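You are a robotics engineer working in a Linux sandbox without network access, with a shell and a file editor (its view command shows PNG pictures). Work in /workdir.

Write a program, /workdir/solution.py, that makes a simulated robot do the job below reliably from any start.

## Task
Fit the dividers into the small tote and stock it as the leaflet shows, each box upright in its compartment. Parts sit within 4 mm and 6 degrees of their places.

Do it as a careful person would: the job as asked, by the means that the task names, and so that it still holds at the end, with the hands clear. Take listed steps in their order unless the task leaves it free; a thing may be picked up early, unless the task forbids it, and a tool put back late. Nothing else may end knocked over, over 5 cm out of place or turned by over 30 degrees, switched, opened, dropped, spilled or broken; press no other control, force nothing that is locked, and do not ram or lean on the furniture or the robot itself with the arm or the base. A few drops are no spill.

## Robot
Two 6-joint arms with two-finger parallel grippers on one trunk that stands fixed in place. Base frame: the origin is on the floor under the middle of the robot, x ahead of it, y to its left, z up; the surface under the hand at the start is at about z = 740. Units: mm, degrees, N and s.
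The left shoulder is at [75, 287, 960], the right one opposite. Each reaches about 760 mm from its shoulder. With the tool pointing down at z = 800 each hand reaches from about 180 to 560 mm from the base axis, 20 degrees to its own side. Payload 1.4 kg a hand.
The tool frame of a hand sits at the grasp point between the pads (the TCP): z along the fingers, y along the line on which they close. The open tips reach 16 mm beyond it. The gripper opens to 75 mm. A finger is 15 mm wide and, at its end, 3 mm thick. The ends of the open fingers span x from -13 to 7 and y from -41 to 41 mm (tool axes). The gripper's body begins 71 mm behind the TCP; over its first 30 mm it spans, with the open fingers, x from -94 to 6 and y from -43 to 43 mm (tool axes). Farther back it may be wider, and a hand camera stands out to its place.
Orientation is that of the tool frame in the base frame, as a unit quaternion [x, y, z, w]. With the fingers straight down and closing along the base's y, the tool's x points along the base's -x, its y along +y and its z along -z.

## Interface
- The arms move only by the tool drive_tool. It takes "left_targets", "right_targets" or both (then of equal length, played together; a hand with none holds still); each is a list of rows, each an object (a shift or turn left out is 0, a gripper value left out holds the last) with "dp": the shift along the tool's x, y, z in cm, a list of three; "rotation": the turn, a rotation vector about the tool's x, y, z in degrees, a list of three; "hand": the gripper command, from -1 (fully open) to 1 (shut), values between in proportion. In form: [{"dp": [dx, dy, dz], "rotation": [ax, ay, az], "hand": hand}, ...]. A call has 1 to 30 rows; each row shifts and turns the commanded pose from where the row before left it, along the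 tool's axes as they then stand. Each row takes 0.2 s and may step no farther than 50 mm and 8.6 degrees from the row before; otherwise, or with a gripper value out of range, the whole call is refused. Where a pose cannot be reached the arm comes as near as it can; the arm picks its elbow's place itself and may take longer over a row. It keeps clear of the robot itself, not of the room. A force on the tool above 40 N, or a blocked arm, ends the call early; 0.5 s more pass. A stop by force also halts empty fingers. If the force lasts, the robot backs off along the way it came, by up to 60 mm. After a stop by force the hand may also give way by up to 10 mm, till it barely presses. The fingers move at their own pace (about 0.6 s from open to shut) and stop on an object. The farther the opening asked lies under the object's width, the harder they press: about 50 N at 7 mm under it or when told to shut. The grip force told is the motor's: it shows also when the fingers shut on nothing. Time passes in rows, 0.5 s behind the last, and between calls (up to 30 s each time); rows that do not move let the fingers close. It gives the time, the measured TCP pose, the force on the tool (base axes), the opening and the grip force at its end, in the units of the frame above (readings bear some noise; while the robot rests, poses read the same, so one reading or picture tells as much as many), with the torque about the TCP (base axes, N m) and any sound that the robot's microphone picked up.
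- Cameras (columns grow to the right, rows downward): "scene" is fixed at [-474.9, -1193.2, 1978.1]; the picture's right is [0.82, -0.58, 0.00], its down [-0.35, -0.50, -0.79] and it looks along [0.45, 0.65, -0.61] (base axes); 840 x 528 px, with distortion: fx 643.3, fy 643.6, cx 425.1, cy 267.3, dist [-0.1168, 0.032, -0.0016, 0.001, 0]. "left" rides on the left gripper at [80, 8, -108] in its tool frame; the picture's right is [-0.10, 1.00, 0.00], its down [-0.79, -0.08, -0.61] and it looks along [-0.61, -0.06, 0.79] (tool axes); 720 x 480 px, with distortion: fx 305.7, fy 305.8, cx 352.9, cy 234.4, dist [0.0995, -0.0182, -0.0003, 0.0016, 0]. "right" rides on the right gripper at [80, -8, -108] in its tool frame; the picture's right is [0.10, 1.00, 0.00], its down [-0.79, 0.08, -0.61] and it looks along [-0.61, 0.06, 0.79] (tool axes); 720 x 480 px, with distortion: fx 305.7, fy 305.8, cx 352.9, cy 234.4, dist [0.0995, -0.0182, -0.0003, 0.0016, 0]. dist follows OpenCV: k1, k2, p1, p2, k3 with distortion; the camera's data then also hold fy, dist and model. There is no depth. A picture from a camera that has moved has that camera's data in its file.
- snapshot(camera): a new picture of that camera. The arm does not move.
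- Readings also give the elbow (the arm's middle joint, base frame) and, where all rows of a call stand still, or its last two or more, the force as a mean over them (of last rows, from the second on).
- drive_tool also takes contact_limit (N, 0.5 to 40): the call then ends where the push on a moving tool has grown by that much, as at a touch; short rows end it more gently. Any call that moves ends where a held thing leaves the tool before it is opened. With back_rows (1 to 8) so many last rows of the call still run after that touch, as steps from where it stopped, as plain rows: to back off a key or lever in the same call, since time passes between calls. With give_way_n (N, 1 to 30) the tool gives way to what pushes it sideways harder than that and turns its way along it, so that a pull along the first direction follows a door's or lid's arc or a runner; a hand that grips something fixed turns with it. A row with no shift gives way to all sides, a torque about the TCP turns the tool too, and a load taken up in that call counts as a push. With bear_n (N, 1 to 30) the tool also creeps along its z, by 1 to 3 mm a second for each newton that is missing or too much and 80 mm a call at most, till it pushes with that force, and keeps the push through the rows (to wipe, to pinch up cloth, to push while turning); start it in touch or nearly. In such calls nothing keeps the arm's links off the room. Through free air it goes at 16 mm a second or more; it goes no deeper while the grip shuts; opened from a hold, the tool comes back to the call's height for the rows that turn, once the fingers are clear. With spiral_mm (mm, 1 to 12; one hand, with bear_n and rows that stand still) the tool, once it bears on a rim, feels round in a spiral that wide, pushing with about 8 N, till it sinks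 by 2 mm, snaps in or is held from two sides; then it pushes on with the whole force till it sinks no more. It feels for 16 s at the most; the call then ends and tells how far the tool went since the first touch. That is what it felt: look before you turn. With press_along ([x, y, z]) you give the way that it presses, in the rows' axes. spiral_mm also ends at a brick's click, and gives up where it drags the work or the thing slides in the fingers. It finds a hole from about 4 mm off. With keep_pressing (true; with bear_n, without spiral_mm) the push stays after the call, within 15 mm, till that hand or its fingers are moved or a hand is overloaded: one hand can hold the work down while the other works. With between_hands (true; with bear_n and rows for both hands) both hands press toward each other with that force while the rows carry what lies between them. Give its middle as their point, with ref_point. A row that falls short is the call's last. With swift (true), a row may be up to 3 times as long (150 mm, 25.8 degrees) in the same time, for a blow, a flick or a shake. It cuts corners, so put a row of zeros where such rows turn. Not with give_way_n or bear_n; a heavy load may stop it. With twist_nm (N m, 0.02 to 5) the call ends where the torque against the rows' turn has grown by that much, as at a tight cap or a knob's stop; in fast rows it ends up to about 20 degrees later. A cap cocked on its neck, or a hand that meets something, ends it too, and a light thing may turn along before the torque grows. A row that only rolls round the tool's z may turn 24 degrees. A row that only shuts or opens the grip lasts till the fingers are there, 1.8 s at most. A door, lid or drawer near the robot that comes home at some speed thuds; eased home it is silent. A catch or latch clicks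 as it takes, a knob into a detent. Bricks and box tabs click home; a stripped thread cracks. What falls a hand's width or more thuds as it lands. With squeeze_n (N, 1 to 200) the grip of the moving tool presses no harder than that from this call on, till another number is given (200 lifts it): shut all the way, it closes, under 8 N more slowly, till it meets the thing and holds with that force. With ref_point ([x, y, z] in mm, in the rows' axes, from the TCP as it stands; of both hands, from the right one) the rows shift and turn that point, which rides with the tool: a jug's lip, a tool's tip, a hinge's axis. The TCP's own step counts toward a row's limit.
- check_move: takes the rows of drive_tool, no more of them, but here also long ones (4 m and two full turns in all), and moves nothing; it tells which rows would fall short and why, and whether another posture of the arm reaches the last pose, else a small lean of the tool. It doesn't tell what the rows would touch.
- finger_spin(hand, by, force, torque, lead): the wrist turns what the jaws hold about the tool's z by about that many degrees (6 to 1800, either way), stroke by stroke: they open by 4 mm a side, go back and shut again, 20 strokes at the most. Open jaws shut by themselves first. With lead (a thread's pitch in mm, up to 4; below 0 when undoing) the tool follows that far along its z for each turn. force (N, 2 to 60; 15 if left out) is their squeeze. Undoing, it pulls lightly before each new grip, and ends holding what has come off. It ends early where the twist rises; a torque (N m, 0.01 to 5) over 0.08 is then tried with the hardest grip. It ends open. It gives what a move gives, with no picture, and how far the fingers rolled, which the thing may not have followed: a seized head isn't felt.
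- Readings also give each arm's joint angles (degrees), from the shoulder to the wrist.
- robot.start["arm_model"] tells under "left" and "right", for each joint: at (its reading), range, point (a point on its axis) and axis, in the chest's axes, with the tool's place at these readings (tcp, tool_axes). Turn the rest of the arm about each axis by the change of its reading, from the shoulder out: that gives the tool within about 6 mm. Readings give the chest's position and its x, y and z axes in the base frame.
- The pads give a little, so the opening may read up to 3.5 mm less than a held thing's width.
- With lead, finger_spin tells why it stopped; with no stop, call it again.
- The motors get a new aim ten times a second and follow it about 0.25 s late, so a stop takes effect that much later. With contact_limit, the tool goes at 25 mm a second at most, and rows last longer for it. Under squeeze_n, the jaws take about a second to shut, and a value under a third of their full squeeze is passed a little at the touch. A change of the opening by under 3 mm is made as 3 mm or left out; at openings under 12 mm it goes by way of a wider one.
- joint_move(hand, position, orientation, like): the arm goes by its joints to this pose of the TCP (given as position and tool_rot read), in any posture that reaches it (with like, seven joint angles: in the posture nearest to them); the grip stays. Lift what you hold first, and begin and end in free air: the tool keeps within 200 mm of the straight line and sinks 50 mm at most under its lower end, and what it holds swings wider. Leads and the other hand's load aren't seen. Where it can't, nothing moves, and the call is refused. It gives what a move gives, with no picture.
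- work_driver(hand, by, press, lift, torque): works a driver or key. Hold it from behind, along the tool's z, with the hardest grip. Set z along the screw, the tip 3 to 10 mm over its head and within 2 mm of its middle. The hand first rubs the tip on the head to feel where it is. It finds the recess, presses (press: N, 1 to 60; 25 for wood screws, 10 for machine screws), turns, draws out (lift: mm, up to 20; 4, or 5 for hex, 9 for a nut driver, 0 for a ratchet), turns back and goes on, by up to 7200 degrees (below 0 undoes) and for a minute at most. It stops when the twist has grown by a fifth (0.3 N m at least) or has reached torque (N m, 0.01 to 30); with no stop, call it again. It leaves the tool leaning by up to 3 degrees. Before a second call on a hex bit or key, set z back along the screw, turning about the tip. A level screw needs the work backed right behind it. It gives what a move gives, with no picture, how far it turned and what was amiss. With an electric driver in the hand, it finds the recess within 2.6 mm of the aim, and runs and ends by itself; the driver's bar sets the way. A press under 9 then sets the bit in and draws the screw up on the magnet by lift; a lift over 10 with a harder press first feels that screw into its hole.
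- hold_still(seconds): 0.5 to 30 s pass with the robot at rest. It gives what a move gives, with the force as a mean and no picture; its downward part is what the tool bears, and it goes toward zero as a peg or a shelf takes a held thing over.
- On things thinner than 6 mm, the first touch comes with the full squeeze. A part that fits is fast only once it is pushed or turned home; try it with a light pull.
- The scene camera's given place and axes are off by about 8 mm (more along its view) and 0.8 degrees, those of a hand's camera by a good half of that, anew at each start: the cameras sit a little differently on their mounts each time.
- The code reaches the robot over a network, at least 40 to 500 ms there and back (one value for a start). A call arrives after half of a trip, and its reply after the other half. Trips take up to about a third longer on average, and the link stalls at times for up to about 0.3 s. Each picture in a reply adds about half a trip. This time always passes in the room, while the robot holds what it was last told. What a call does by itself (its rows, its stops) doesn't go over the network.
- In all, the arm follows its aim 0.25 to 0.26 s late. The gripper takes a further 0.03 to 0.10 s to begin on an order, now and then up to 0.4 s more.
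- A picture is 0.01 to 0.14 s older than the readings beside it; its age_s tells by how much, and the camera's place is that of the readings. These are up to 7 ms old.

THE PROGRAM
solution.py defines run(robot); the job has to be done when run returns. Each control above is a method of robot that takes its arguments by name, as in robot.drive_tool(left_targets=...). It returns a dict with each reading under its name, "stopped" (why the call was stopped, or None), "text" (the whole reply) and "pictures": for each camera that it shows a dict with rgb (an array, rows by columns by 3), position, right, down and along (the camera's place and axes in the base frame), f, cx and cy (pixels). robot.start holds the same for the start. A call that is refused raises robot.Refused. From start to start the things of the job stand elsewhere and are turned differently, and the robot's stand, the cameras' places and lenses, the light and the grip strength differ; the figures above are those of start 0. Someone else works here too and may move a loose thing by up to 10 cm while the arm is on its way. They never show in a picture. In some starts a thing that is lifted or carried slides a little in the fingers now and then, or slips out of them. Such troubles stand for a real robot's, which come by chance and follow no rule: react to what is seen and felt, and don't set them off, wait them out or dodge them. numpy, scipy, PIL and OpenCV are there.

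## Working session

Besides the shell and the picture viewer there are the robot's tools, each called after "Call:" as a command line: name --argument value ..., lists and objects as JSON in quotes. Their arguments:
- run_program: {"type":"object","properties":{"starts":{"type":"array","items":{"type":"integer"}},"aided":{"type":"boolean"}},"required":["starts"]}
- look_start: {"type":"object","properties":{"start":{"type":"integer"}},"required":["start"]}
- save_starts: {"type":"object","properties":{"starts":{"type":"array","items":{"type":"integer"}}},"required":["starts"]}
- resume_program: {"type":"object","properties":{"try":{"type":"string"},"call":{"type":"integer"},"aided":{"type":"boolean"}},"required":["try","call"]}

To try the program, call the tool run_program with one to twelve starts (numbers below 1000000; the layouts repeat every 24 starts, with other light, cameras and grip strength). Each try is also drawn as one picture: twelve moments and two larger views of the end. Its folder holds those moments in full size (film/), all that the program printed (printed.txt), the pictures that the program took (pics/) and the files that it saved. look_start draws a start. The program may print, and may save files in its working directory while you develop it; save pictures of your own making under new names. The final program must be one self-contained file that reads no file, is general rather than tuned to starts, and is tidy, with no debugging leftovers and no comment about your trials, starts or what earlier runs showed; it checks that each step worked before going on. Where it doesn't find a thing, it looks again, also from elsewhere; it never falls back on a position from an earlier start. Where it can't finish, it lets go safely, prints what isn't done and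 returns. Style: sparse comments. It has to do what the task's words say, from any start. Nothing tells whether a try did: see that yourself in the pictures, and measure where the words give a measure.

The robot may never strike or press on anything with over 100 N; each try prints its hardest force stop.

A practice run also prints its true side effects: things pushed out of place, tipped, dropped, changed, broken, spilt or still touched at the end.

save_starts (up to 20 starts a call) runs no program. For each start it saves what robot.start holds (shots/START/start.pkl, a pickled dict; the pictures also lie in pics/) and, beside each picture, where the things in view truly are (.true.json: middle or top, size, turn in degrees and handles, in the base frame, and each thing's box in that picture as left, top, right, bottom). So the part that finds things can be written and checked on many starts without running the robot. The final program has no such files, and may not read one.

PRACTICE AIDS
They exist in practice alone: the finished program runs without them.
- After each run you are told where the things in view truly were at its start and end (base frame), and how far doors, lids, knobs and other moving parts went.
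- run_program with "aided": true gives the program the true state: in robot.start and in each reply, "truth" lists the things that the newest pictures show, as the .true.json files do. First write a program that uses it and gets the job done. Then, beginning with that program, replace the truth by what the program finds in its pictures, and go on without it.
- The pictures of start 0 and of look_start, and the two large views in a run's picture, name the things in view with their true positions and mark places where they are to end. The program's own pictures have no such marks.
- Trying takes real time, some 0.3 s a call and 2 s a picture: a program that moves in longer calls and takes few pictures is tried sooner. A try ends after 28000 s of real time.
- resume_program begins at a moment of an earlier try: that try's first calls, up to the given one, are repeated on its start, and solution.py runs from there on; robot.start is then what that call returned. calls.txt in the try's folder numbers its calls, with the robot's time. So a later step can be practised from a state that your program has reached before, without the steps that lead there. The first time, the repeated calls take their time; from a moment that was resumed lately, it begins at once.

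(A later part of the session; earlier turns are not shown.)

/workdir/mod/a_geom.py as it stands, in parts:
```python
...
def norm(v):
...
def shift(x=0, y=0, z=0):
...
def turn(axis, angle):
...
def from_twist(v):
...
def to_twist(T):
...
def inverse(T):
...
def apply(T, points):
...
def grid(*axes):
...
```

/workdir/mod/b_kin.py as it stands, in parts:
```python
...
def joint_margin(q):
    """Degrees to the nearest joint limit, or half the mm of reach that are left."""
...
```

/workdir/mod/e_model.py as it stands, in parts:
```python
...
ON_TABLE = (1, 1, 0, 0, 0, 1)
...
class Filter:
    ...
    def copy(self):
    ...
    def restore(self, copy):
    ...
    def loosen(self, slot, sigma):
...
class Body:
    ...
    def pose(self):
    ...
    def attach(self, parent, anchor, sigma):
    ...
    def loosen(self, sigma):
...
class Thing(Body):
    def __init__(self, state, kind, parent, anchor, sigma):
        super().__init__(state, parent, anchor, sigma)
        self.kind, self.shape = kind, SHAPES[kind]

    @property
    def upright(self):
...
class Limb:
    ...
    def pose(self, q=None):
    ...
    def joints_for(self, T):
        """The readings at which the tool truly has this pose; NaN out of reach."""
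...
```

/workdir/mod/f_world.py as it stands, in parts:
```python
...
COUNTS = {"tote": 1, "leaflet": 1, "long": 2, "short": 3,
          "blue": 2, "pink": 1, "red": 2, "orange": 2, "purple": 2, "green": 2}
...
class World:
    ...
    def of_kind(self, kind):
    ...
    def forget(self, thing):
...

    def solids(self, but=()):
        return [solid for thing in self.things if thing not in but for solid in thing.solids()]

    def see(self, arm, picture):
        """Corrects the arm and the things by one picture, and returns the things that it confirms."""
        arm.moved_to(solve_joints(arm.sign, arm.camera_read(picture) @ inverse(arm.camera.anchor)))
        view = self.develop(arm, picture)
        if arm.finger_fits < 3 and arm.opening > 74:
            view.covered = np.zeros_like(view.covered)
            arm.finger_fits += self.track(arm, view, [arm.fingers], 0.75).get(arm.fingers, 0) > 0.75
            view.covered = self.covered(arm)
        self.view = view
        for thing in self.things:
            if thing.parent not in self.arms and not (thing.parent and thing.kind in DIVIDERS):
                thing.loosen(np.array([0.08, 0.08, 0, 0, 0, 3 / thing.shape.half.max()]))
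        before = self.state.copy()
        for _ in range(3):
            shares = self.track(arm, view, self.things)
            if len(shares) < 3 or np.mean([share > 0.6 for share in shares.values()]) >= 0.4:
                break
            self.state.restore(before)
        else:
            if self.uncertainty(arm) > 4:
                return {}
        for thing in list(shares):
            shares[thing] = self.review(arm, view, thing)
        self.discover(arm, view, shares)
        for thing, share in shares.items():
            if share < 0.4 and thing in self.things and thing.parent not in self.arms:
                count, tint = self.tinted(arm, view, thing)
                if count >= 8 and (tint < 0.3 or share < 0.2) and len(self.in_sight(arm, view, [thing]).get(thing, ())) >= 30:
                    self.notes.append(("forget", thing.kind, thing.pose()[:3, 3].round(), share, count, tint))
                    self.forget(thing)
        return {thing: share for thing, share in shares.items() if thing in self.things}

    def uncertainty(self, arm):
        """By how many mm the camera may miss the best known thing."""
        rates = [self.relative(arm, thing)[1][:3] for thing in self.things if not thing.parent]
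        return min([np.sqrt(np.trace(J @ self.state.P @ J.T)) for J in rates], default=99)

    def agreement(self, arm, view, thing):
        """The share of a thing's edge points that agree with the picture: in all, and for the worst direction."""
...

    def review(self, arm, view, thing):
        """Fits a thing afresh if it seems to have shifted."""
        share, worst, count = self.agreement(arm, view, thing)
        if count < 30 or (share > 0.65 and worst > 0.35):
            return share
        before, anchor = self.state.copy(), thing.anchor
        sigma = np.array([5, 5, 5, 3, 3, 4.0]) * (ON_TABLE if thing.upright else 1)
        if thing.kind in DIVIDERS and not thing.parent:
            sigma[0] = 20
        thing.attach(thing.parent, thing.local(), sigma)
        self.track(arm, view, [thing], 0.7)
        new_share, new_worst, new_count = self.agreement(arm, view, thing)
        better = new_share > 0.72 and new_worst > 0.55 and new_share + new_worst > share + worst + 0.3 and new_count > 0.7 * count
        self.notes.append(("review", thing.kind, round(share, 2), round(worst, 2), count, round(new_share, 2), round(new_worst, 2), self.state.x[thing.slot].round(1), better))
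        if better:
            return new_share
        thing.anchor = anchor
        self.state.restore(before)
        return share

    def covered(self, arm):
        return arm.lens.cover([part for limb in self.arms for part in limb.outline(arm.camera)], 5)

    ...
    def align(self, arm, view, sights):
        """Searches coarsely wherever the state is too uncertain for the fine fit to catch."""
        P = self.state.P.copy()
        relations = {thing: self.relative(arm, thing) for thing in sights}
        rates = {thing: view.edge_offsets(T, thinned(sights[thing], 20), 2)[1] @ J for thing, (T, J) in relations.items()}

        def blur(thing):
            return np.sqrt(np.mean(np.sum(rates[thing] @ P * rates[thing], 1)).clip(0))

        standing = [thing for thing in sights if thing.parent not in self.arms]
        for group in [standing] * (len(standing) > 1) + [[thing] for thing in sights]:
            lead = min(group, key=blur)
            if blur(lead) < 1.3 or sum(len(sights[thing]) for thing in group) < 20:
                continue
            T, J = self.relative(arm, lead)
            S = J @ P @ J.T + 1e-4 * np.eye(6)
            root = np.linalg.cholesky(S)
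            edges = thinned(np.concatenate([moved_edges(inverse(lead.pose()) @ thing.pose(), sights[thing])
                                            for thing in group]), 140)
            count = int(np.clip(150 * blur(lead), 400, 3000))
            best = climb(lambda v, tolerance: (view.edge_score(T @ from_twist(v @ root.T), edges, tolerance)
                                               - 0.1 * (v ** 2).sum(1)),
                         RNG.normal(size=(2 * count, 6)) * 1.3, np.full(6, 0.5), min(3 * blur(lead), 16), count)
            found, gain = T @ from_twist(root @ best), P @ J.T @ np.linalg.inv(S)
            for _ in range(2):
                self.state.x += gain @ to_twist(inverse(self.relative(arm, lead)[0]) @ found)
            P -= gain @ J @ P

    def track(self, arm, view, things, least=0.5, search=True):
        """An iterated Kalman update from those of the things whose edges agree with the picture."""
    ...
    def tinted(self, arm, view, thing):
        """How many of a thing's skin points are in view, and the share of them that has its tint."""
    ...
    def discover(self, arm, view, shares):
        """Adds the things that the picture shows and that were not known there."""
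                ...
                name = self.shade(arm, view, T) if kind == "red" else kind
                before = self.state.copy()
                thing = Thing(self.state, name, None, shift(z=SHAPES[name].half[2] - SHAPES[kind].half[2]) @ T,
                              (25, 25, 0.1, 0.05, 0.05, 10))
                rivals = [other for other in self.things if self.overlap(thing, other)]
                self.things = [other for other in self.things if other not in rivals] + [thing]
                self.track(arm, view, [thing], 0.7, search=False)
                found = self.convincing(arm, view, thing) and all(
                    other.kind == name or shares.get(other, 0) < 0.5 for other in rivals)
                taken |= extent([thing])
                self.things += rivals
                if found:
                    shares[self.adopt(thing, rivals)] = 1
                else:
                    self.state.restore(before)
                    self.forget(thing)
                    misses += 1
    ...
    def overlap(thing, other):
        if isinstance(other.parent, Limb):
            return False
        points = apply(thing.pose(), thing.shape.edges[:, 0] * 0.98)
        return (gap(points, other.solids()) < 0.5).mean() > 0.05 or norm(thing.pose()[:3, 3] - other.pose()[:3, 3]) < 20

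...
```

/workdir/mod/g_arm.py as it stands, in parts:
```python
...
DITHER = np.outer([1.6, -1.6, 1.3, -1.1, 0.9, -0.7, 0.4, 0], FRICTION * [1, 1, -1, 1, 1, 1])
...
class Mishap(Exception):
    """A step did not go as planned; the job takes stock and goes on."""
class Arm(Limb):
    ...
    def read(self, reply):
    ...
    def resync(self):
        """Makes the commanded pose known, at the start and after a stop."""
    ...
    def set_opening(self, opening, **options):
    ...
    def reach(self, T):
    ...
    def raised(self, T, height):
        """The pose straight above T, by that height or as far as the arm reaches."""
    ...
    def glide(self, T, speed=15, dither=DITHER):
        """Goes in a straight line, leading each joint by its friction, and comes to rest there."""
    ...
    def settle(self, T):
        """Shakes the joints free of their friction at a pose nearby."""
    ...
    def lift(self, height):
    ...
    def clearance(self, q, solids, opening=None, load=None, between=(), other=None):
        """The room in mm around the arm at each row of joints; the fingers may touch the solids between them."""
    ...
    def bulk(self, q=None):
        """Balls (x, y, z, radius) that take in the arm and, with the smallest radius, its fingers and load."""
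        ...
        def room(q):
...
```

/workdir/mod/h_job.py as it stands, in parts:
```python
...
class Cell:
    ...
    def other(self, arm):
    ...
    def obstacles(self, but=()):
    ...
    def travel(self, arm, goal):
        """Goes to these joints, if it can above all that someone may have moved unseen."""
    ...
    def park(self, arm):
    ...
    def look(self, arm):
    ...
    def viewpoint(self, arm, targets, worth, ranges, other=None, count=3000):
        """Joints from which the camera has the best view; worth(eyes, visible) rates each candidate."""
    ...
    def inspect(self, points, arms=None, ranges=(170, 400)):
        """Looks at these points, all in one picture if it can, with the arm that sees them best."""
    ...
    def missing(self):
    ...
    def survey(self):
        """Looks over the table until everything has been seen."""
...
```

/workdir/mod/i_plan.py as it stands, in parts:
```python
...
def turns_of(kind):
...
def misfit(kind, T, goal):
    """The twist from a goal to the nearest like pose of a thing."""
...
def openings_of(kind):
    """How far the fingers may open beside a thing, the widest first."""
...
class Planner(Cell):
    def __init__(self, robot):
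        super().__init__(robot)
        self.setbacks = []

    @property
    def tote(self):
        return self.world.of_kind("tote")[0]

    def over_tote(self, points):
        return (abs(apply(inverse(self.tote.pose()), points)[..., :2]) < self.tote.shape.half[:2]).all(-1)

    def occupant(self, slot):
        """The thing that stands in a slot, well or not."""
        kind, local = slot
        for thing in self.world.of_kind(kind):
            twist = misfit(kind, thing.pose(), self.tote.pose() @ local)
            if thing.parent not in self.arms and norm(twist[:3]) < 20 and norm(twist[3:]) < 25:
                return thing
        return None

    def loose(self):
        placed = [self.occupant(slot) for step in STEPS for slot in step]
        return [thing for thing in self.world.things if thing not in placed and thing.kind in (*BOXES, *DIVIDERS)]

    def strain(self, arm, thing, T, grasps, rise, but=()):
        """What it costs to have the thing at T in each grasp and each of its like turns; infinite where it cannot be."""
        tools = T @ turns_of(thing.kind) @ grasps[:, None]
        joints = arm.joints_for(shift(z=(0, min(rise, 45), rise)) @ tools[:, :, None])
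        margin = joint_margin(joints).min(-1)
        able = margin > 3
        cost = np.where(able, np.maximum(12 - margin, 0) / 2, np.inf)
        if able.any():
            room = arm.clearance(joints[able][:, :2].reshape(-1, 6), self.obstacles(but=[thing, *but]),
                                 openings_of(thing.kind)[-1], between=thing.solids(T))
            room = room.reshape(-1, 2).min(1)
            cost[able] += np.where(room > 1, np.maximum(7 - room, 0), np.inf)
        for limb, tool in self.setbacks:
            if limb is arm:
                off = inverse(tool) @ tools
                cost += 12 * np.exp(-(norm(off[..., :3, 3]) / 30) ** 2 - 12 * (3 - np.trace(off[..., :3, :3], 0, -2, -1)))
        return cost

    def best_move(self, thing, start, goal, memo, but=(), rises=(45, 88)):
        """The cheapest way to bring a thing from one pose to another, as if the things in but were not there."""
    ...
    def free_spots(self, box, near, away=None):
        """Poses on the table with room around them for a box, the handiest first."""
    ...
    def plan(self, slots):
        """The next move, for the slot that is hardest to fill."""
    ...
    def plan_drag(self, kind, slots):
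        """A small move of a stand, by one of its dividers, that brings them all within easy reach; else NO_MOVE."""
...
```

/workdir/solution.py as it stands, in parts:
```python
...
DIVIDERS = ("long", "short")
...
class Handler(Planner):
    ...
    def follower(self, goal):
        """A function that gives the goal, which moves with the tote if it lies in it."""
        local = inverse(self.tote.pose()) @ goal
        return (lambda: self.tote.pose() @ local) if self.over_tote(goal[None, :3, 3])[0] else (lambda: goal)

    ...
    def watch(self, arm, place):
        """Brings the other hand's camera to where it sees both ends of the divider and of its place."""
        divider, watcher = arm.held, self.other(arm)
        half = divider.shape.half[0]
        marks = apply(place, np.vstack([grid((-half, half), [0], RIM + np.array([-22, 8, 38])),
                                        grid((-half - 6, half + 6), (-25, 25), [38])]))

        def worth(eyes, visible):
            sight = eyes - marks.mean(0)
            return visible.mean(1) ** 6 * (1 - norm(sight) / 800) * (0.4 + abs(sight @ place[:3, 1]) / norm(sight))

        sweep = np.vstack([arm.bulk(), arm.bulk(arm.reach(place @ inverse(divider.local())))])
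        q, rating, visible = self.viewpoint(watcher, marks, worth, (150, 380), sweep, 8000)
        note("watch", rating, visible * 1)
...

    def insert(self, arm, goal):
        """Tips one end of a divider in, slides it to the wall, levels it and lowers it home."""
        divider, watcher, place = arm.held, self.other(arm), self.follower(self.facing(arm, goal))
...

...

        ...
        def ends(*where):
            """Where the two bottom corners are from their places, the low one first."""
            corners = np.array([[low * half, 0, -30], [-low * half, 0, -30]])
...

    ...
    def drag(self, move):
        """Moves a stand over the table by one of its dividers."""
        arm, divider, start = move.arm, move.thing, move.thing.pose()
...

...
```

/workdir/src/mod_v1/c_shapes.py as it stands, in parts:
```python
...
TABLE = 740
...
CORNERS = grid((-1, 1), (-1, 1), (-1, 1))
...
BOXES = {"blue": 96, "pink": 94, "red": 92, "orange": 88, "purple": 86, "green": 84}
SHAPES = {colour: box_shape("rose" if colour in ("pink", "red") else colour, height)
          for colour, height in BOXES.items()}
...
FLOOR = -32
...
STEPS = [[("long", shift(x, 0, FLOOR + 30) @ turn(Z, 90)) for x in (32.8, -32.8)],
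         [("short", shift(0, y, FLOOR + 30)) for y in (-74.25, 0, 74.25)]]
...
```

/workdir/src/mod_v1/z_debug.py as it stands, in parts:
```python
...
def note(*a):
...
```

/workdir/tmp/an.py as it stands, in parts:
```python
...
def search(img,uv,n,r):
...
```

View /workdir/tmp/a.png

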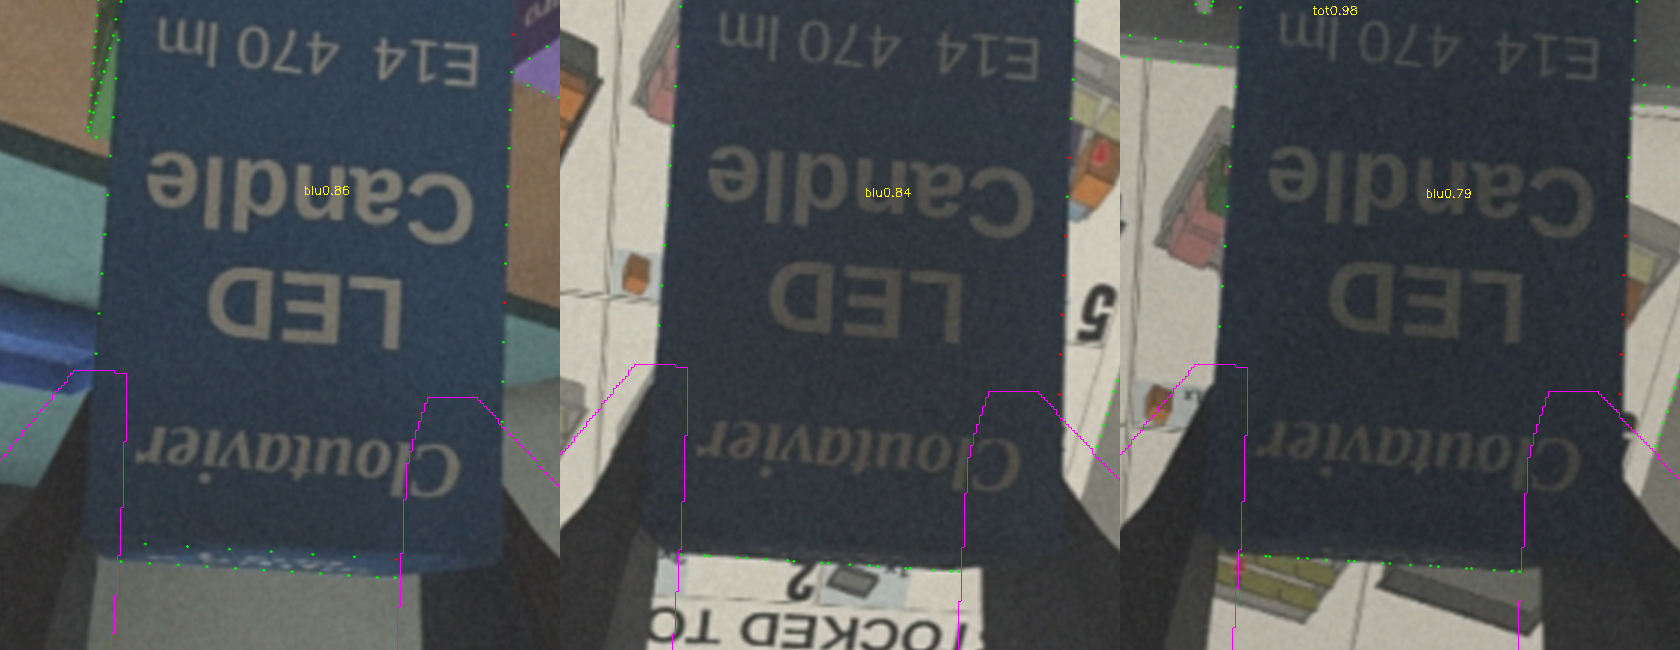

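```bash
cd /workdir && python - <<'E'
import re,collections,numpy as np,glob
D=collections.defaultdict(list);M=collections.defaultdict(list)
for f in glob.glob('runs/012_*/log.txt'):
    L=open(f).read().split('\n');last=None;seq=[]
    for i,l in enumerate(L):
        m=re.search(r'ends (\(.*?\))',l)
        if m:
            v=float(L[i+1].split('steer')[1].split()[0]);tw=np.array(L[i+1].split('[')[2].rstrip(']').split(),float)
            seq.append((m.group(1),v,np.linalg.norm(tw[:3])))
    for a,b in zip(seq,seq[1:]+[(None,)]):
        M[a[0]].append(round(a[2],1))
        if a[0]!=b[0]: D[a[0]].append(a[1])
for k in D: print(k,sorted(D[k])[-5:],len(M[k]),sorted(M[k])[-4:])
E
grep -h -E "hold|grip " runs/012_*/log.txt | cut -c1-100 | head -50
```

```text
(78, 7, -2) [0.9, 0.94, 0.99, 1.21, 2.29] 47 [np.float64(5.0), np.float64(5.3), np.float64(6.1), np.float64(7.0)]
(67, 7, -2) [0.7, 0.74, 0.97, 0.98, 1.12] 16 [np.float64(2.7), np.float64(3.2), np.float64(3.9), np.float64(7.1)]
(67, 7, 0.5) [1.0, 1.01, 1.1, 1.33, 1.33] 31 [np.float64(3.4), np.float64(3.4), np.float64(3.4), np.float64(3.9)]
(56, 0, 0) [0.75, 0.84, 0.88, 0.88, 0.97] 20 [np.float64(4.2), np.float64(4.5), np.float64(4.8), np.float64(6.1)]
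(36, 0, 0) [0.78, 0.81, 0.85, 0.94, 0.99] 17 [np.float64(3.3), np.float64(3.3), np.float64(3.7), np.float64(4.1)]
(12, 0, 0) [0.42, 0.55, 0.58, 0.79, 0.88] 14 [np.float64(2.1), np.float64(2.2), np.float64(3.2), np.float64(3.2)]
(-2, 0, 0) [0.72, 0.74, 0.76, 0.8, 0.96] 14 [np.float64(2.7), np.float64(2.8), np.float64(3.0), np.float64(3.2)]
[ 16] grip 2.2
[ 19] grip 2.2
[ 20] hold 2.2 [  53.08   -0.18   23.31   -0.14 -169.93   -0.16]
[ 21] hold 2.2 [  53.09   -0.06   24.72   -0.02 -169.91    0.01]
[ 52] grip 2.2
[ 53] hold 2.2 [  -9.03   -0.21   23.33    0.04 -179.58   -0.53]
[ 54] hold 2.2 [  -8.59   -0.23   24.53    0.08 -178.59   -0.24]
[ 75] grip 2.1
[ 76] hold 2.1 [ -8.94   0.38  23.29  -0.17 143.46  -0.29]
[ 77] hold 2.1 [ -8.6    0.33  23.43  -0.23 143.22  -0.19]
[ 98] grip 2.1
[ 99] hold 2.1 [ -9.83   0.24  22.52  -0.27 160.12  -0.  ]
[100] hold 2.1 [ -9.67   0.23  22.72  -0.25 160.51  -0.01]
[ 12] grip 2.3
[ 13] hold 2.0 [ -3.     0.64  28.16  -0.05 163.01  -0.17]
[ 14] hold 2.0 [ -1.79   0.46  30.47  -0.34 165.07  -0.12]
[ 51] grip 2.3
[ 52] hold 2.3 [  -2.86   -0.19   23.16    0.08 -178.96   -0.09]
[ 53] hold 2.3 [  -2.7    -0.26   23.91    0.18 -178.6    -0.14]
[ 79] grip 2.0
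[ 80] hold 2.0 [ -4.42   0.14  22.55  -0.06 149.95  -0.05]
[ 81] hold 2.0 [ -4.41   0.21  22.73  -0.09 149.81  -0.1 ]
[114] grip 2.0
[115] hold 2.0 [ -9.26  -0.15  27.67   0.08 170.91   0.14]
[116] hold 2.0 [ -9.13  -0.05  28.62   0.16 171.15   0.01]
[150] grip 2.0
[151] hold 2.0 [  -2.2     0.09   21.78    0.06 -179.65    0.02]
[152] hold 2.0 [  -1.96    0.16   22.29   -0.02 -179.04    0.12]
[180] grip 50.8
[181] hold 50.8 [ -2.31  -0.13  41.2   -0.43 135.41  -0.42]
[182] hold 50.8 [ -2.63  -0.18  41.3   -0.44 135.36  -0.39]
[190] grip 50.2
[191] hold 50.2 [ -4.95  -0.23  41.28  -0.13 140.52   0.07]
[192] hold 50.2 [ -3.94  -0.27  40.11  -0.14 142.53   0.04]
[201] grip 49.8
[202] hold 49.8 [ -4.97  -0.49  40.04   0.2  151.72   0.38]
[203] hold 49.8 [ -6.39  -0.52  40.17   0.25 150.71   0.47]
[ 14] grip 2.3
[ 15] hold 2.3 [ -9.24   0.29  25.21  -0.13 170.74  -0.1 ]
[ 16] hold 2.3 [ -8.81   0.46  25.96  -0.17 171.69  -0.13]
[ 49] grip 2.3
[ 50] hold 2.3 [  -3.52    0.31   24.49    0.22 -179.24    0.16]
[ 51] hold 2.3 [  -3.25    0.41   25.79    0.13 -178.68    0.14]
[ 78] grip 2.1
[ 79] hold 2.1 [ -2.59   0.31  23.89  -0.2  160.77  -0.14]
[ 80] hold 2.1 [ -2.65   0.32  24.35  -0.24 160.62  -0.19]
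[105] grip 2.1
[106] hold 2.1 [ -1.86   0.26  22.73  -0.09 170.86  -0.23]
[107] hold 2.1 [ -1.78   0.29  23.09  -0.19 171.03  -0.19]
[136] grip 2.1
```

```bash
cd /workdir && cp -r mod src/mod_v2 && python - <<'E'
def sub(f,a,b):
    s=open(f).read(); assert s.count(a)==1,(f,a,s.count(a)); open(f,'w').write(s.replace(a,b))
f='mod/e_model.py'
sub(f,'''    @property
    def upright(self):
        return self.parent is None
''','''    @property
    def held(self):
        return isinstance(self.parent, Limb)

    @property
    def seated(self):
        return self.kind in DIVIDERS and isinstance(self.parent, Thing)

    def freedom(self):
        """How far it may have shifted unseen, the likeliest case first."""
        if self.held:
            return [(8, 0.3, 6, 0.3, 10, 0.3)]
        if self.seated:
            return [(0.7, 1, 1.5, 2, 0.4, 0.3)]
        if self.kind == "tote":
            return [(5, 5, 0, 0, 0, 3), (45, 45, 0, 0, 0, 10)]
        return [(20 if self.kind in DIVIDERS else 5, 5, 0, 0, 0, 4)]
''')
f='mod/f_world.py'
s=open(f).read()
a=s.index('        for thing in self.things:\n            if thing.parent not in self.arms and not');b=s.index('    def uncertainty')
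s=s[:a]+'''        for thing in self.things:
            if not thing.held and not thing.seated:
                thing.loosen(np.array([0.08, 0.08, 0, 0, 0, 3 / thing.shape.half.max()]))
        before = self.state.copy()
        for _ in range(3):
            shares = self.track(arm, view, self.things)
            if len(shares) < 3 or np.mean([share > 0.6 for share in shares.values()]) >= 0.4:
                break
            self.state.restore(before)
        else:
            if self.uncertainty(arm) > 4:
                return {}
        for thing in sorted(shares, key=lambda thing: thing.kind != "tote"):
            shares[thing] = self.review(arm, view, thing)
        self.discover(arm, view, shares)
        for thing, share in shares.items():
            if share < 0.35 and thing in self.things and self.absent(arm, view, thing):
                self.notes.append(("forget", thing.kind, thing.pose()[:3, 3].round(), share, *self.tinted(arm, view, thing)))
                self.forget(thing)
        return {thing: share for thing, share in shares.items() if thing in self.things}

    def absent(self, arm, view, thing):
        """Whether a thing that ought to be in plain view is not there."""
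        if thing.held or thing.seated or thing.kind in ("tote", "leaflet"):
            return False
        count, tint = self.tinted(arm, view, thing)
        return count >= 14 and tint < 0.25 and self.agreement(arm, view, thing)[2] >= 30

'''+s[b:]
a=s.index('    def review');b=s.index('    def covered')
s=s[:a]+'''    def review(self, arm, view, thing):
        """Fits a thing afresh if it seems to have shifted, and returns its agreement."""
        share, worst, count = self.agreement(arm, view, thing)
        if count < 30 or (share > 0.65 and worst > 0.35):
            return share
        before, anchor = self.state.copy(), thing.anchor
        for sigma in thing.freedom():
            thing.attach(thing.parent, anchor if thing.seated else thing.local(), sigma)
            self.track(arm, view, [thing, *(child for child in self.things if child.parent is thing)], 0.7)
            new_share, new_worst, new_count = self.agreement(arm, view, thing)
            better = new_share > 0.72 and new_worst > 0.55 and new_share + new_worst > share + worst + 0.3 and new_count > 0.7 * count
            self.notes.append(("review", thing.kind, round(share, 2), round(worst, 2), count, round(new_share, 2), round(new_worst, 2), self.state.x[thing.slot].round(1), better))
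            if better:
                return new_share
            thing.anchor = anchor
            self.state.restore(before)
        return share

'''+s[b:]
s=s.replace('[thing for thing in sights if thing.parent not in self.arms]','[thing for thing in sights if not thing.held]')
s=s.replace('if isinstance(other.parent, Limb):','if other.held:')
s=s.replace('''                    other.kind == name or shares.get(other, 0) < 0.5 for other in rivals)''','''                    not other.seated and (other.kind == name or shares.get(other, 0) < 0.5) for other in rivals)''')
open(f,'w').write(s)
sub('mod/i_plan.py','if thing.parent not in self.arms and norm','if not thing.held and norm')
E
cat > mod/j_do.py <<'E'
# ---------------------------------------------------------------- handling

RIM = 35 - FLOOR
CRUISE = 868
SLIDE = np.array([1, 0.1, 1, 0.1, 1, 0.1])


class Handler(Planner):
    def steer(self, arm, target, error, tries, watchers=(), leash=10):
        """Looks and corrects the tool toward target() until error() is at most 1; False if it stays far off."""
        for attempt in range(tries + 1):
            for watcher in (*watchers, arm):
                self.look(watcher)
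            miss, astray = error(), norm((target() - arm.pose())[:3, 3]) > leash
            note("steer", round(miss, 2), to_twist(inverse(target()) @ arm.pose()))
            if miss <= 1 or attempt == tries or astray:
                return miss < 2.5 and not astray
            arm.settle(target())

    def widest(self, arm, thing, T, tool):
        """The widest opening that leaves the fingers some room beside the thing at T, and that room."""
        q, solids = arm.reach(tool), self.obstacles(but=[thing])
        rooms = {opening: min(arm.clearance(q, solids, opening, between=thing.solids(T))[0], 4)
                 for opening in openings_of(thing.kind)}
        return max(rooms.items(), key=lambda item: item[1])

    @staticmethod
    def holding(arm):
        return arm.held and abs(arm.opening - 2 * arm.held.shape.half[1] + 1) < (4 if arm.held.kind in BOXES else 1.2)

    def approach(self, arm, thing, grasp):
        """Brings the open fingers round a thing."""
        planned = thing.pose()

        def target():
            if thing not in self.world.things or norm(to_twist(inverse(planned) @ thing.pose())) > 8:
                raise Mishap(f"the {thing.name} is not where it was")
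            return thing.pose() @ grasp

        def error():
            return max(abs(to_twist(inverse(target()) @ arm.pose())) / (3, 1.8, 2.5, 1.2, 1.5, 1.2))

        self.park(self.other(arm))
        arm.set_opening(self.widest(arm, thing, planned, target())[0])
        self.travel(arm, arm.reach(arm.raised(target(), max(CRUISE - target()[2, 3], 45))))
        if self.look(arm).get(thing, 0) < 0.6 and self.look(arm).get(thing, 0) < 0.6:
            self.setbacks.append((arm, target()))
            self.world.lose(thing)
            raise Mishap(f"the {thing.name} is not seen at its place")
        if self.widest(arm, thing, thing.pose(), target())[1] < -1:
            raise Mishap(f"there is no room to take the {thing.name}")
        arm.glide(shift(z=28) @ target(), dither=DITHER[2:])
        self.look(arm)
        arm.glide(target())
        if not self.steer(arm, target, error, 3):
            self.setbacks.append((arm, target()))
            raise Mishap(f"the fingers do not get round the {thing.name}")

    def grip(self, arm, thing, grasp):
        self.approach(arm, thing, grasp)
        # The pads square the thing up; its y axis is then the one on which they close.
        seen = inverse(arm.pose()) @ thing.pose() @ turns_of(thing.kind)
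        seen = seen[np.argmax(seen[:, 1, 1])]
        pitch = np.degrees(np.arctan2(seen[0, 2], seen[0, 0]))
        thing.attach(arm, pose(seen[:3, 3] * [1, 0, 1]) @ turn(Y, pitch), (1.2, 0.6, 1.2, 0.5, 1, 0.5))
        arm.held = thing
        arm.set_opening(0, squeeze_n=25 if thing.kind in BOXES else 200)
        note("grip", arm.opening)
        if not self.holding(arm):
            raise Mishap(f"the {thing.name} is not in the grip")
        thing.shape = thing.shape.squeezed(arm.opening)

    def check_hold(self, arm):
        thing = arm.held
        for looseness in (1.5, 5, 15):
            thing.loosen(looseness * SLIDE)
            share = self.look(arm).get(thing, 0)
            note("hold", arm.opening, to_twist(inverse(thing.local())))
            if share > 0.6 and self.holding(arm):
                return
        raise Mishap(f"the {thing.name} has slipped")

    def hoist(self, arm):
        """Lifts the load until it clears everything that stands on the table."""
        lowest = apply(arm.held.pose(), arm.held.shape.half * CORNERS)[:, 2].min()
        arm.lift(max(TABLE + 112 - lowest, 0))
        self.check_hold(arm)

    def let_go(self, arm, T, sigma):
        thing = arm.held
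        opening = self.widest(arm, thing, T, arm.pose())[0]
        arm.held, thing.shape = None, SHAPES[thing.kind]
        if self.over_tote(T[None, :3, 3])[0]:
            thing.attach(self.tote, inverse(self.tote.pose()) @ T, sigma)
        else:
            thing.attach(None, T, sigma * np.array(ON_TABLE))
        arm.set_opening(opening)
        arm.glide(shift(z=26) @ arm.pose(), 8, DITHER[:0])
        arm.lift(max(CRUISE - arm.pose()[2, 3], 25))
        self.look(arm)

    def facing(self, arm, goal):
        """The like turn of a goal that suits the arm's present hold best, or None."""
        thing = arm.held
        goals = goal @ turns_of(thing.kind)
        cost = self.strain(arm, thing, goal, inverse(thing.local())[None], 80, least=-2)[0]
        return goals[np.argmin(cost)] if cost.min() < np.inf else None

    def follower(self, goal):
        """A function that gives the goal, which moves with the tote if it lies in it."""
        local = inverse(self.tote.pose()) @ goal
        return (lambda: self.tote.pose() @ local) if self.over_tote(goal[None, :3, 3])[0] else (lambda: goal)

    def set_box(self, arm, goal, from_above=True):
        box, place = arm.held, self.follower(goal)

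        def tool(rise):
            return shift(z=rise) @ place() @ inverse(box.local())

        def miss(rise):
            return to_twist(inverse(shift(z=rise) @ place()) @ box.pose())

        def stage(rise, tolerance, tries, speed, leash=10):
            arm.glide(tool(rise), speed)
            box.loosen(0.6 * SLIDE)
            if not self.steer(arm, lambda: tool(rise), lambda: max(abs(miss(rise)) / tolerance), tries, leash=leash):
                raise Mishap(f"the {box.name} does not go down to its place")

        if from_above:
            self.travel(arm, arm.reach(arm.raised(tool(0), 112)))
            self.check_hold(arm)
            stage(RIM + 7, (2, 2, 3, 1.5, 1.5, 2), 5, 15, leash=25)
            stage(RIM - 18, (2.5, 2.5, 4, 1.5, 1.5, 2), 2, 6)
        stage(5, (1.3, 1.3, 2.5, 1, 1, 1.5), 4, 12)
        arm.glide(tool(-1))
        note("down", miss(0))
        self.let_go(arm, place() @ from_twist(miss(0) * ON_TABLE), (1.5, 1.5, 0.4, 0.3, 0.3, 1.5))
        note("SET", misfit(box.kind, box.pose(), place()))

    def watch(self, arm, place):
        """Brings the other hand's camera to where it sees both ends of the divider and of its place."""
        divider, watcher = arm.held, self.other(arm)
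        half = divider.shape.half[0]
        marks = apply(place, np.vstack([grid((-half, half), [0], RIM + np.array([-22, 8, 38])),
                                        grid((-half - 6, half + 6), (-25, 25), [38])]))

        def worth(eyes, visible):
            sight = eyes - marks.mean(0)
            return visible.mean(1) ** 6 * (1 - norm(sight) / 800) * (0.4 + abs(sight @ place[:3, 1]) / norm(sight))

        sweep = np.vstack([arm.bulk(), arm.bulk(arm.reach(place @ inverse(divider.local())))])
        q, rating, visible = self.viewpoint(watcher, marks, worth, (150, 380), sweep, 8000)
        note("watch", rating, visible * 1)
        self.travel(watcher, q)
        divider.loosen((2, 0.3, 1, 0.3, 1, 0.2))
        self.look(watcher)

    def insert(self, arm, goal):
        """Tips one end of a divider in, slides it to the wall, levels it and lowers it home."""
        divider, watcher, place = arm.held, self.other(arm), self.follower(goal)
        half = divider.shape.half[0]

        def placed(rise, dip=0, slide=0):
            return place() @ shift(low * slide, 0, rise - 30) @ turn(Y, low * np.degrees(dip / half)) @ shift(z=30)

        def tool(*where):
            return placed(*where) @ inverse(divider.local())

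        def ends(*where):
            """Where the two bottom corners are from their places, the low one first."""
            corners = np.array([[low * half, 0, -30], [-low * half, 0, -30]])
            return (apply(divider.pose(), corners) - apply(placed(*where), corners)) @ place()[:3, :3] * [low, 1, 1]

        def stage(where, tolerance, tries, leash=11):
            def error():
                note("ends", where, ends(*where).ravel())
                return (abs(ends(*where)) / tolerance).max()

            arm.glide(tool(*where), 8)
            self.tote.loosen((0.7, 0.7, 0, 0, 0, 0.3))
            divider.loosen((0.4, 0.2, 0.4, 0.2, 0.4, 0.1))
            if not self.steer(arm, lambda: tool(*where), error, tries, [watcher], leash):
                raise Mishap(f"the {divider.name} does not go into its slots")

        margins = {}
        for low in (-1, 1):
            margins[low] = min(joint_margin(arm.joints_for(tool(RIM + 12, 7, -2))), 10)
        low = max(margins, key=margins.get)
        self.travel(arm, arm.reach(arm.raised(tool(0, 7, -2), RIM + 30)))
        self.check_hold(arm)
        self.watch(arm, place())
        stage((RIM + 12, 7, -2), (1.2, 1.5, 2.5), 5, leash=25)
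        stage((RIM + 1, 7, -2), (1.8, 2, 3), 1)
        stage((RIM + 1, 7, 0.5), (1.5, 1.5, 2.5), 2)
        stage((RIM - 10, 0, 0), (4, 2.5, 4), 2)
        stage((36, 0, 0), (4, 1.5, 4), 3)
        stage((12, 0, 0), (4, 3, 4), 2)
        stage((-2, 0, 0), (4, 3, 3.5), 2)
        note("home", ends(0).ravel())
        self.let_go(arm, divider.pose(), (0.7, 0.7, 1.5, 0.5, 0.5, 0.3))
        self.look(watcher)
        note("SEATED", ends(0).ravel())

    def drag(self, move):
        """Moves a stand over the table by one of its dividers."""
        arm, divider, start = move.arm, move.thing, move.thing.pose()
        riders = [thing for thing in self.world.of_kind(divider.kind) if thing is not divider and not thing.parent]
        self.grip(arm, divider, move.grasp)
        before = divider.pose()
        try:
            arm.glide(move.goal @ inverse(start) @ arm.pose(), 4)
        finally:
            twist = to_twist(inverse(start) @ divider.pose() @ inverse(before) @ start) * ON_TABLE
            D = start @ from_twist(twist) @ inverse(start)
            note("dragged", twist, to_twist(inverse(start) @ move.goal))
            for rider in riders:
                rider.attach(None, D @ rider.pose(), (3, 3, 0.1, 0.05, 0.05, 3))
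            place, half = self.world.stands[divider.kind]
            self.world.stands[divider.kind] = D @ place, half
            self.let_go(arm, D @ start, (2, 2, 0, 0, 0, 2))

    def nudge(self, move):
        """Sets a box right within its compartment."""
        self.grip(move.arm, move.thing, move.grasp)
        T = move.thing.pose()
        self.set_box(move.arm, T @ inverse(from_twist(misfit(move.thing.kind, T, move.goal))), from_above=False)

    def deliver(self, arm, place):
        """Brings the load to place(), with a few tries."""
        thing = arm.held
        for tries_left in (2, 1, 0):
            try:
                self.hoist(arm)
                goal = self.facing(arm, place())
                if goal is None:
                    raise Mishap(f"the {thing.name} cannot be brought to its place in this hold")
                return self.set_box(arm, goal) if thing.kind in BOXES else self.insert(arm, goal)
            except Mishap as mishap:
                note("RETRY", mishap)
                if not (tries_left and self.holding(arm)):
                    raise

    def carry(self, move):
        place = self.follower(move.goal)
        self.grip(move.arm, move.thing, move.grasp)
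        self.deliver(move.arm, place)

    def put_down(self, arm):
        """Sets a box that could not be delivered on a free spot of the table."""
        box = arm.held
        for spot in self.free_spots(box, arm.pose()[:2, 3] * [0.7, 1]):
            if self.facing(arm, spot) is not None:
                return self.deliver(arm, lambda: spot)
        raise Mishap(f"there is no place to put the {box.name} down")


# ---------------------------------------------------------------- the job

SLOTS = [slot for step in STEPS for slot in step]


class Job(Handler):
    def __init__(self, robot):
        super().__init__(robot)
        self.dragged, self.corrections = set(), collections.Counter()
        self.inspected, self.focus = False, None

    def note_stands(self):
        for kind in DIVIDERS:
            poses = np.array([thing.pose() for thing in self.world.of_kind(kind) if not thing.parent])
            if len(poses) == COUNTS[kind]:
                self.world.stands[kind] = (pose([*poses[:, :2, 3].mean(0), TABLE + 11], poses[0, :3, :3]),
                                           np.array([68, 22 * len(poses) - 8, 11]))

    def well_placed(self, slot):
        thing = self.occupant(slot)
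        if thing is None:
            return False
        twist = misfit(thing.kind, thing.pose(), self.tote.pose() @ slot[1])
        if thing.kind in BOXES:
            return norm(twist[:2]) < 2.8 and twist[2] < 3 and norm(twist[3:]) < 4.2
        return abs(twist[1]) < 3.2 and twist[2] + abs(np.radians(twist[4])) * thing.shape.half[0] < 4

    def correct(self, slot):
        """Sets right what stands askew in a slot; False if that has been tried enough."""
        thing = self.occupant(slot)
        if thing is None or self.well_placed(slot) or self.corrections[thing] >= 2:
            return False
        self.corrections[thing] += 1
        self.inspect(apply(thing.pose(), thing.shape.half * CORNERS[1::2] * [1, 1, 1.1]))
        if thing is self.occupant(slot) and not self.well_placed(slot):
            move = self.best_move(thing, thing.pose(), self.tote.pose() @ slot[1], {})
            note("CORRECT", thing.kind, move.cost, misfit(thing.kind, thing.pose(), move.goal))
            if move.arm:
                (self.nudge if thing.kind in BOXES else self.carry)(move)
        return True

    def fill(self, slots):
        kind = slots[0][0]
        if kind in self.world.stands and kind not in self.dragged:
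            move = self.plan_drag(kind, slots)
            if move.arm:
                note("DRAG", kind, move.arm.side, move.cost, to_twist(move.grasp), move.goal[:3, 3])
                self.focus = move.thing.pose()
                self.drag(move)
            self.dragged.add(kind)
            return
        move = self.plan(slots)
        if not move.arm:
            self.focus = None
            raise Mishap(f"no way is found to fill the place of a {kind} one")
        note("MOVE", move.thing.kind, move.arm.side, move.cost, to_twist(move.grasp), move.thing.pose()[:3, 3], move.goal[:3, 3])
        self.focus = move.thing.pose()
        self.carry(move)

    def advance(self):
        """Does the next thing; False when nothing is left to do."""
        if self.missing():
            self.survey()
        self.note_stands()
        for step in STEPS:
            empty = [slot for slot in step if not self.occupant(slot)]
            if any(map(self.correct, step)) or empty and (self.fill(empty) or True):
                self.inspected = False
                return True
        if self.inspected:
            return False
        for arm in self.arms:
            self.park(self.other(arm))
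            self.inspect(apply(self.tote.pose(), CORNERS[1::2] * [105, 155, 60]), [arm], (220, 400))
        self.inspected = True
        return True

    def recover(self):
        """Empties the hands, lifts them clear and looks at the place of the mishap."""
        for arm in self.arms:
            thing = arm.held
            if self.holding(arm):
                if thing.kind in DIVIDERS:
                    raise RuntimeError("held")
                self.put_down(arm)
            elif thing:
                self.focus, arm.held = thing.pose(), None
                self.world.lose(thing)
                self.look(arm)
                arm.set_opening(openings_of(thing.kind)[-1])
            if arm.pose()[2, 3] < CRUISE:
                arm.lift(CRUISE - arm.pose()[2, 3])
        if self.focus is not None:
            self.inspect(self.focus[:3, 3] * [1, 1, 0] + grid((-90, 90), (-90, 90), [TABLE + 40]), ranges=(250, 400))

    def do(self):
        for arm in self.arms:
            self.world.see(arm, self.robot.start["pictures"][arm.side])
            arm.resync()
        mishaps, troubled = 0, False
        for _ in range(70):
            try:
                if troubled:
                    self.recover()
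                troubled = False
                if not self.advance():
                    break
            except Mishap as mishap:
                note("MISHAP", mishap)
                print(mishap)
                mishaps, troubled = mishaps + 1, True
                if mishaps > 5:
                    break
        for arm in self.arms:
            self.park(arm)
        print([self.well_placed(slot) * 1 for slot in SLOTS])


def run(robot):
    Job(robot).do()


E
python - <<'E'
def sub(f,a,b):
    s=open(f).read(); assert s.count(a)==1,(f,a,s.count(a)); open(f,'w').write(s.replace(a,b))
sub('/workdir/mod/e_model.py','''        self.kind, self.shape = kind, SHAPES[kind]
''','''        self.kind, self.shape = kind, SHAPES[kind]
        self.name = kind + (" box" if kind in BOXES else " divider")
''')
sub('/workdir/mod/f_world.py','''    def solids(self, but=()):''','''    def lose(self, thing):
        """Forgets a thing, but keeps its last place as a lead for the search."""
        if thing in self.things:
            self.leads.append((thing.kind, thing.pose()))
            self.forget(thing)

    def solids(self, but=()):''')
sub('/workdir/mod/i_plan.py','def strain(self, arm, thing, T, grasps, rise, but=()):','def strain(self, arm, thing, T, grasps, rise, but=(), least=1):')
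sub('/workdir/mod/i_plan.py','able = margin > 3','able = margin > least + 2')
sub('/workdir/mod/i_plan.py','np.where(room > 1,','np.where(room > least,')
E
./build.sh; OMP_NUM_THREADS=1 python tmp/t5.py "[9,12,11,19]"; python tmp/tab.py | sed -n '10p;12p;13p;20p'
```

```text
1814 solution.py
9 7 DRAGs:lp0o2c4[-18. -12.]15 sho:lp30o9c10 sho:lp51o5c13 FAIL[('short', [0.0, -74.0])] [593. 217.] red:rp51o0c10 ora:rp-20o0c19R red:rp58o0c12 pur:rp51o6c11
12 4 lon:lp37o108c23 FAIL[('short', [0.0, -74.0]), ('short', [0.0, 0.0])] [595. 188.] [638. 179.] pur:rp44o6c9
11 10 sho:rp58o5c10 sho:lp51o5c9 FAIL[('pink', [66.0, -37.0])] [ 782. -327.] gre:rp65o0c17
19 12 blu:rp20o0c10R FAIL[('pink', [66.0, -37.0])] [ 766. -335.] red:lp58o0c13 ora:lp37o6c12 ora:rp51o0c13
9 16 blu(437,221,-126) blu(473,-489,-141) pur(597,-373,108) pur(683,-529,-95) pnk(376,-369,31) org(285,-347,-55) org(510,-575,-10) L(300,-51,-89) L(344,-50,-89) red(292,238,-149) red(638,-601,95) S(527,206,-82) S(571,212,-82) S(614,218,-82) grn(496,-362,-84) TOTE(496,-121,-89) {746.0, 740.0}
11 16 blu(569,-582,-27) blu(596,266,92) pur(362,-463,21) pur(559,-413,16) pnk(782,-327,-71) org(318,-378,-121) org(581,-311,-40) L(272,-15,-89) L(316,-14,-89) red(344,242,-86) red(448,-302,97) S(440,244,-98) S(484,238,-98) S(527,232,-98) grn(737,-438,16) TOTE(515,-88,-81) {746.0, 740.0}
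12 16 blu(348,110,-130) blu(391,-461,127) pur(299,-473,-156) pur(691,-391,-179) pnk(596,-469,-102) org(425,-323,-102) org(575,-327,87) L(283,-121,-89) L(327,-120,-89) red(336,-563,27) red(449,148,-164) S(552,197,-101) S(595,188,-101) S(638,179,-101) grn(553,-559,100) TOTE(535,-99,-82) {746.0, 740.0}
19 16 blu(401,440,57) blu(548,-413,-133) pur(340,-142,107) pur(500,-317,101) pnk(766,-335,40) org(291,-263,-1) org(550,-233,39) L(288,99,-101) L(331,91,-101) red(444,-492,18) red(698,345,51) S(492,343,-94) S(536,340,-94) S(580,338,-94) grn(289,-480,-46) TOTE(508,55,-87) {746.0, 740.0}
```

Call:
run_program --starts '[5,22,0]' --aided true

```text
start 5: the program ran to its end; ended at 66 s after 24 calls; force stops 0; side effects: none; picture: runs/013_start5/film.png
truly, at the start (base frame, mm): small tote middle [455.0, 41.0, 775.0], turned 94.0 degrees; long divider middle [245.0, -16.0, 776.0], turned -80.0 degrees; long divider middle [288.0, -8.0, 776.0], turned -80.0 degrees; short divider middle [467.0, 337.0, 776.0], turned -68.0 degrees; short divider middle [507.0, 353.0, 776.0], turned -68.0 degrees; short divider middle [548.0, 370.0, 776.0], turned -68.0 degrees; candle bulb box middle [311.0, -328.0, 788.0], turned 28.0 degrees; candle bulb box middle [264.0, 224.0, 788.0], turned 147.0 degrees; gauze box middle [605.0, -380.0, 787.0], turned 44.0 degrees; loose tea box middle [244.0, -437.0, 786.0], turned 143.0 degrees; hand cream box middle [513.0, -208.0, 784.0], turned -117.0 degrees; ear plug box middle [426.0, -484.0, 783.0], turned 20.0 degrees; loose tea box middle [291.0, 365.0, 786.0], turned -119.0 degrees; hand cream box middle [419.0, -197.0, 784.0], turned 39.0 degrees; ear plug box middle [419.0, -336.0, 783.0], turned 94.0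 degrees; small battery box middle [635.0, -260.0, 782.0], turned -65.0 degrees
truly, at the end (base frame, mm): small tote middle [455.0, 41.0, 775.0], turned 94.0 degrees; long divider middle [245.0, -16.0, 776.0], turned -80.0 degrees; long divider middle [288.0, -8.0, 776.0], turned -80.0 degrees; short divider middle [467.0, 337.0, 776.0], turned -68.0 degrees; short divider middle [507.0, 353.0, 776.0], turned -68.0 degrees; short divider middle [548.0, 370.0, 776.0], turned -68.0 degrees; candle bulb box middle [311.0, -328.0, 788.0], turned 28.0 degrees; candle bulb box middle [264.0, 224.0, 788.0], turned 147.0 degrees; gauze box middle [605.0, -380.0, 787.0], turned 44.0 degrees; loose tea box middle [244.0, -437.0, 786.0], turned 143.0 degrees; hand cream box middle [513.0, -208.0, 784.0], turned -117.0 degrees; ear plug box middle [426.0, -484.0, 783.0], turned 20.0 degrees; loose tea box middle [291.0, 365.0, 786.0], turned -119.0 degrees; hand cream box middle [419.0, -197.0, 784.0], turned 39.0 degrees; ear plug box middle [419.0, -336.0, 783.0], turned 94.0 degrees; small battery box middle [635.0, -260.0, 782.0], turned -65.0 degrees
^^^^^^^^^^
  File "solution.py", line 598, in gap
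    nearest, low, high = np.full(len(flat), float(most)), flat.min(0), flat.max(0)
                                                          ~~~~~~~~^^^
    return umr_minimum(a, axis, None, out, keepdims, initial, where)
ValueError: zero-size array to reduction operation minimum which has no identity

pictures 11 calls 24 sim 65.6 real 34

start 22: the program ran to its end; ended at 1730 s after 1078 calls; force stops 0; side effects: st tea0 is still touched; picture: runs/013_start22/film.png
truly, at the start (base frame, mm): small tote middle [441.0, -12.0, 775.0], turned -90.0 degrees; long divider middle [218.0, -1.0, 776.0], turned -94.0 degrees; long divider middle [262.0, -4.0, 776.0], turned -94.0 degrees; short divider middle [461.0, 322.0, 776.0], turned -107.0 degrees; short divider middle [503.0, 309.0, 776.0], turned -107.0 degrees; short divider middle [545.0, 295.0, 776.0], turned -107.0 degrees; candle bulb box middle [467.0, -257.0, 788.0], turned -86.0 degrees; candle bulb box middle [304.0, 270.0, 788.0], turned -142.0 degrees; gauze box middle [519.0, -363.0, 787.0], turned 51.0 degrees; loose tea box middle [653.0, -444.0, 786.0], turned 20.0 degrees; hand cream box middle [631.0, -255.0, 784.0], turned -41.0 degrees; ear plug box middle [391.0, -400.0, 783.0], turned -154.0 degrees; loose tea box middle [335.0, 484.0, 786.0], turned 129.0 degrees; hand cream box middle [336.0, -239.0, 784.0], turned -166.0 degrees; ear plug box middle [269.0, -315.0, 783.0], turned 5.0 degrees; small battery box middle [263.0, -414.0, 782.0], turned -147.0 degrees
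truly, at the end (base frame, mm): small tote middle [441.0, -12.0, 775.0], turned -90.0 degrees; long divider middle [408.0, -13.0, 774.0], turned -90.0 degrees; long divider middle [473.0, -13.0, 774.0], turned -90.0 degrees; short divider middle [441.0, -87.0, 774.0], turned -180.0 degrees; short divider middle [441.0, -13.0, 774.0], turned -180.0 degrees; short divider middle [440.0, 61.0, 774.0], turned -180.0 degrees; candle bulb box middle [509.0, 22.0, 792.0], turned -90.0 degrees; candle bulb box middle [507.0, 100.0, 792.0], turned -90.0 degrees; gauze box middle [506.0, -51.0, 791.0], turned 0.0 degrees; loose tea box middle [264.0, -440.0, 984.0], turned 51.0 degrees; hand cream box middle [631.0, -255.0, 784.0], turned -41.0 degrees; ear plug box middle [391.0, -400.0, 783.0], turned -154.0 degrees; loose tea box middle [439.0, -124.0, 790.0], turned 89.0 degrees; hand cream box middle [438.0, 98.0, 788.0], turned -90.0 degrees; ear plug box middle [440.0, 25.0, 787.0], turned 90.0 degrees; small battery box middle [263.0, -414.0, 782.0], turned -147.0 degrees
the fingers do not get round the orange box
the red box does not go down to its place
the red box does not go down to its place
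the red box does not go down to its place
the red box does not go down to its place
the red box does not go down to its place
[np.int64(1), np.int64(1), np.int64(1), np.int64(1), np.int64(1), np.int64(1), np.int64(0), np.int64(1), 0, np.int64(1), np.int64(1), np.int64(1), 0, 0, 0, 0]
pictures 531 calls 1078 sim 1729.9 real 1138

start 0: the program ran to its end; ended at 74 s after 27 calls; force stops 0; side effects: none; picture: runs/013_start0/film.png
truly, at the start (base frame, mm): small tote middle [454.0, -41.0, 775.0], turned 90.0 degrees; long divider middle [186.0, -32.0, 776.0], turned -91.0 degrees; long divider middle [230.0, -33.0, 776.0], turned -91.0 degrees; short divider middle [358.0, 251.0, 776.0], turned -82.0 degrees; short divider middle [401.0, 257.0, 776.0], turned -82.0 degrees; short divider middle [445.0, 263.0, 776.0], turned -82.0 degrees; candle bulb box middle [204.0, -234.0, 788.0], turned 155.0 degrees; candle bulb box middle [629.0, 240.0, 788.0], turned 171.0 degrees; gauze box middle [285.0, -278.0, 787.0], turned -3.0 degrees; loose tea box middle [294.0, -73.0, 786.0], turned -171.0 degrees; hand cream box middle [430.0, -327.0, 784.0], turned 92.0 degrees; ear plug box middle [549.0, -481.0, 783.0], turned 164.0 degrees; loose tea box middle [272.0, 449.0, 786.0], turned -160.0 degrees; hand cream box middle [389.0, -258.0, 784.0], turned -94.0 degrees; ear plug box middle [348.0, -418.0, 783.0], turned 125.0 degrees; small battery box middle [602.0, -359.0, 782.0], turned -41.0 degrees
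truly, at the end (base frame, mm): small tote middle [454.0, -41.0, 775.0], turned 90.0 degrees; long divider middle [186.0, -32.0, 776.0], turned -91.0 degrees; long divider middle [230.0, -33.0, 776.0], turned -91.0 degrees; short divider middle [358.0, 251.0, 776.0], turned -82.0 degrees; short divider middle [401.0, 257.0, 776.0], turned -82.0 degrees; short divider middle [445.0, 263.0, 776.0], turned -82.0 degrees; candle bulb box middle [204.0, -234.0, 788.0], turned 155.0 degrees; candle bulb box middle [629.0, 240.0, 788.0], turned 171.0 degrees; gauze box middle [285.0, -278.0, 787.0], turned -3.0 degrees; loose tea box middle [294.0, -73.0, 786.0], turned -171.0 degrees; hand cream box middle [430.0, -327.0, 784.0], turned 92.0 degrees; ear plug box middle [549.0, -481.0, 783.0], turned 164.0 degrees; loose tea box middle [272.0, 449.0, 786.0], turned -160.0 degrees; hand cream box middle [389.0, -258.0, 784.0], turned -94.0 degrees; ear plug box middle [348.0, -418.0, 783.0], turned 125.0 degrees; small battery box middle [602.0, -359.0, 782.0], turned -41.0 degrees
^^^^^^^^^^
  File "solution.py", line 598, in gap
    nearest, low, high = np.full(len(flat), float(most)), flat.min(0), flat.max(0)
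                                                          ~~~~~~~~^^^
    return umr_minimum(a, axis, None, out, keepdims, initial, where)
ValueError: zero-size array to reduction operation minimum which has no identity

pictures 13 calls 27 sim 74.0 real 41
```

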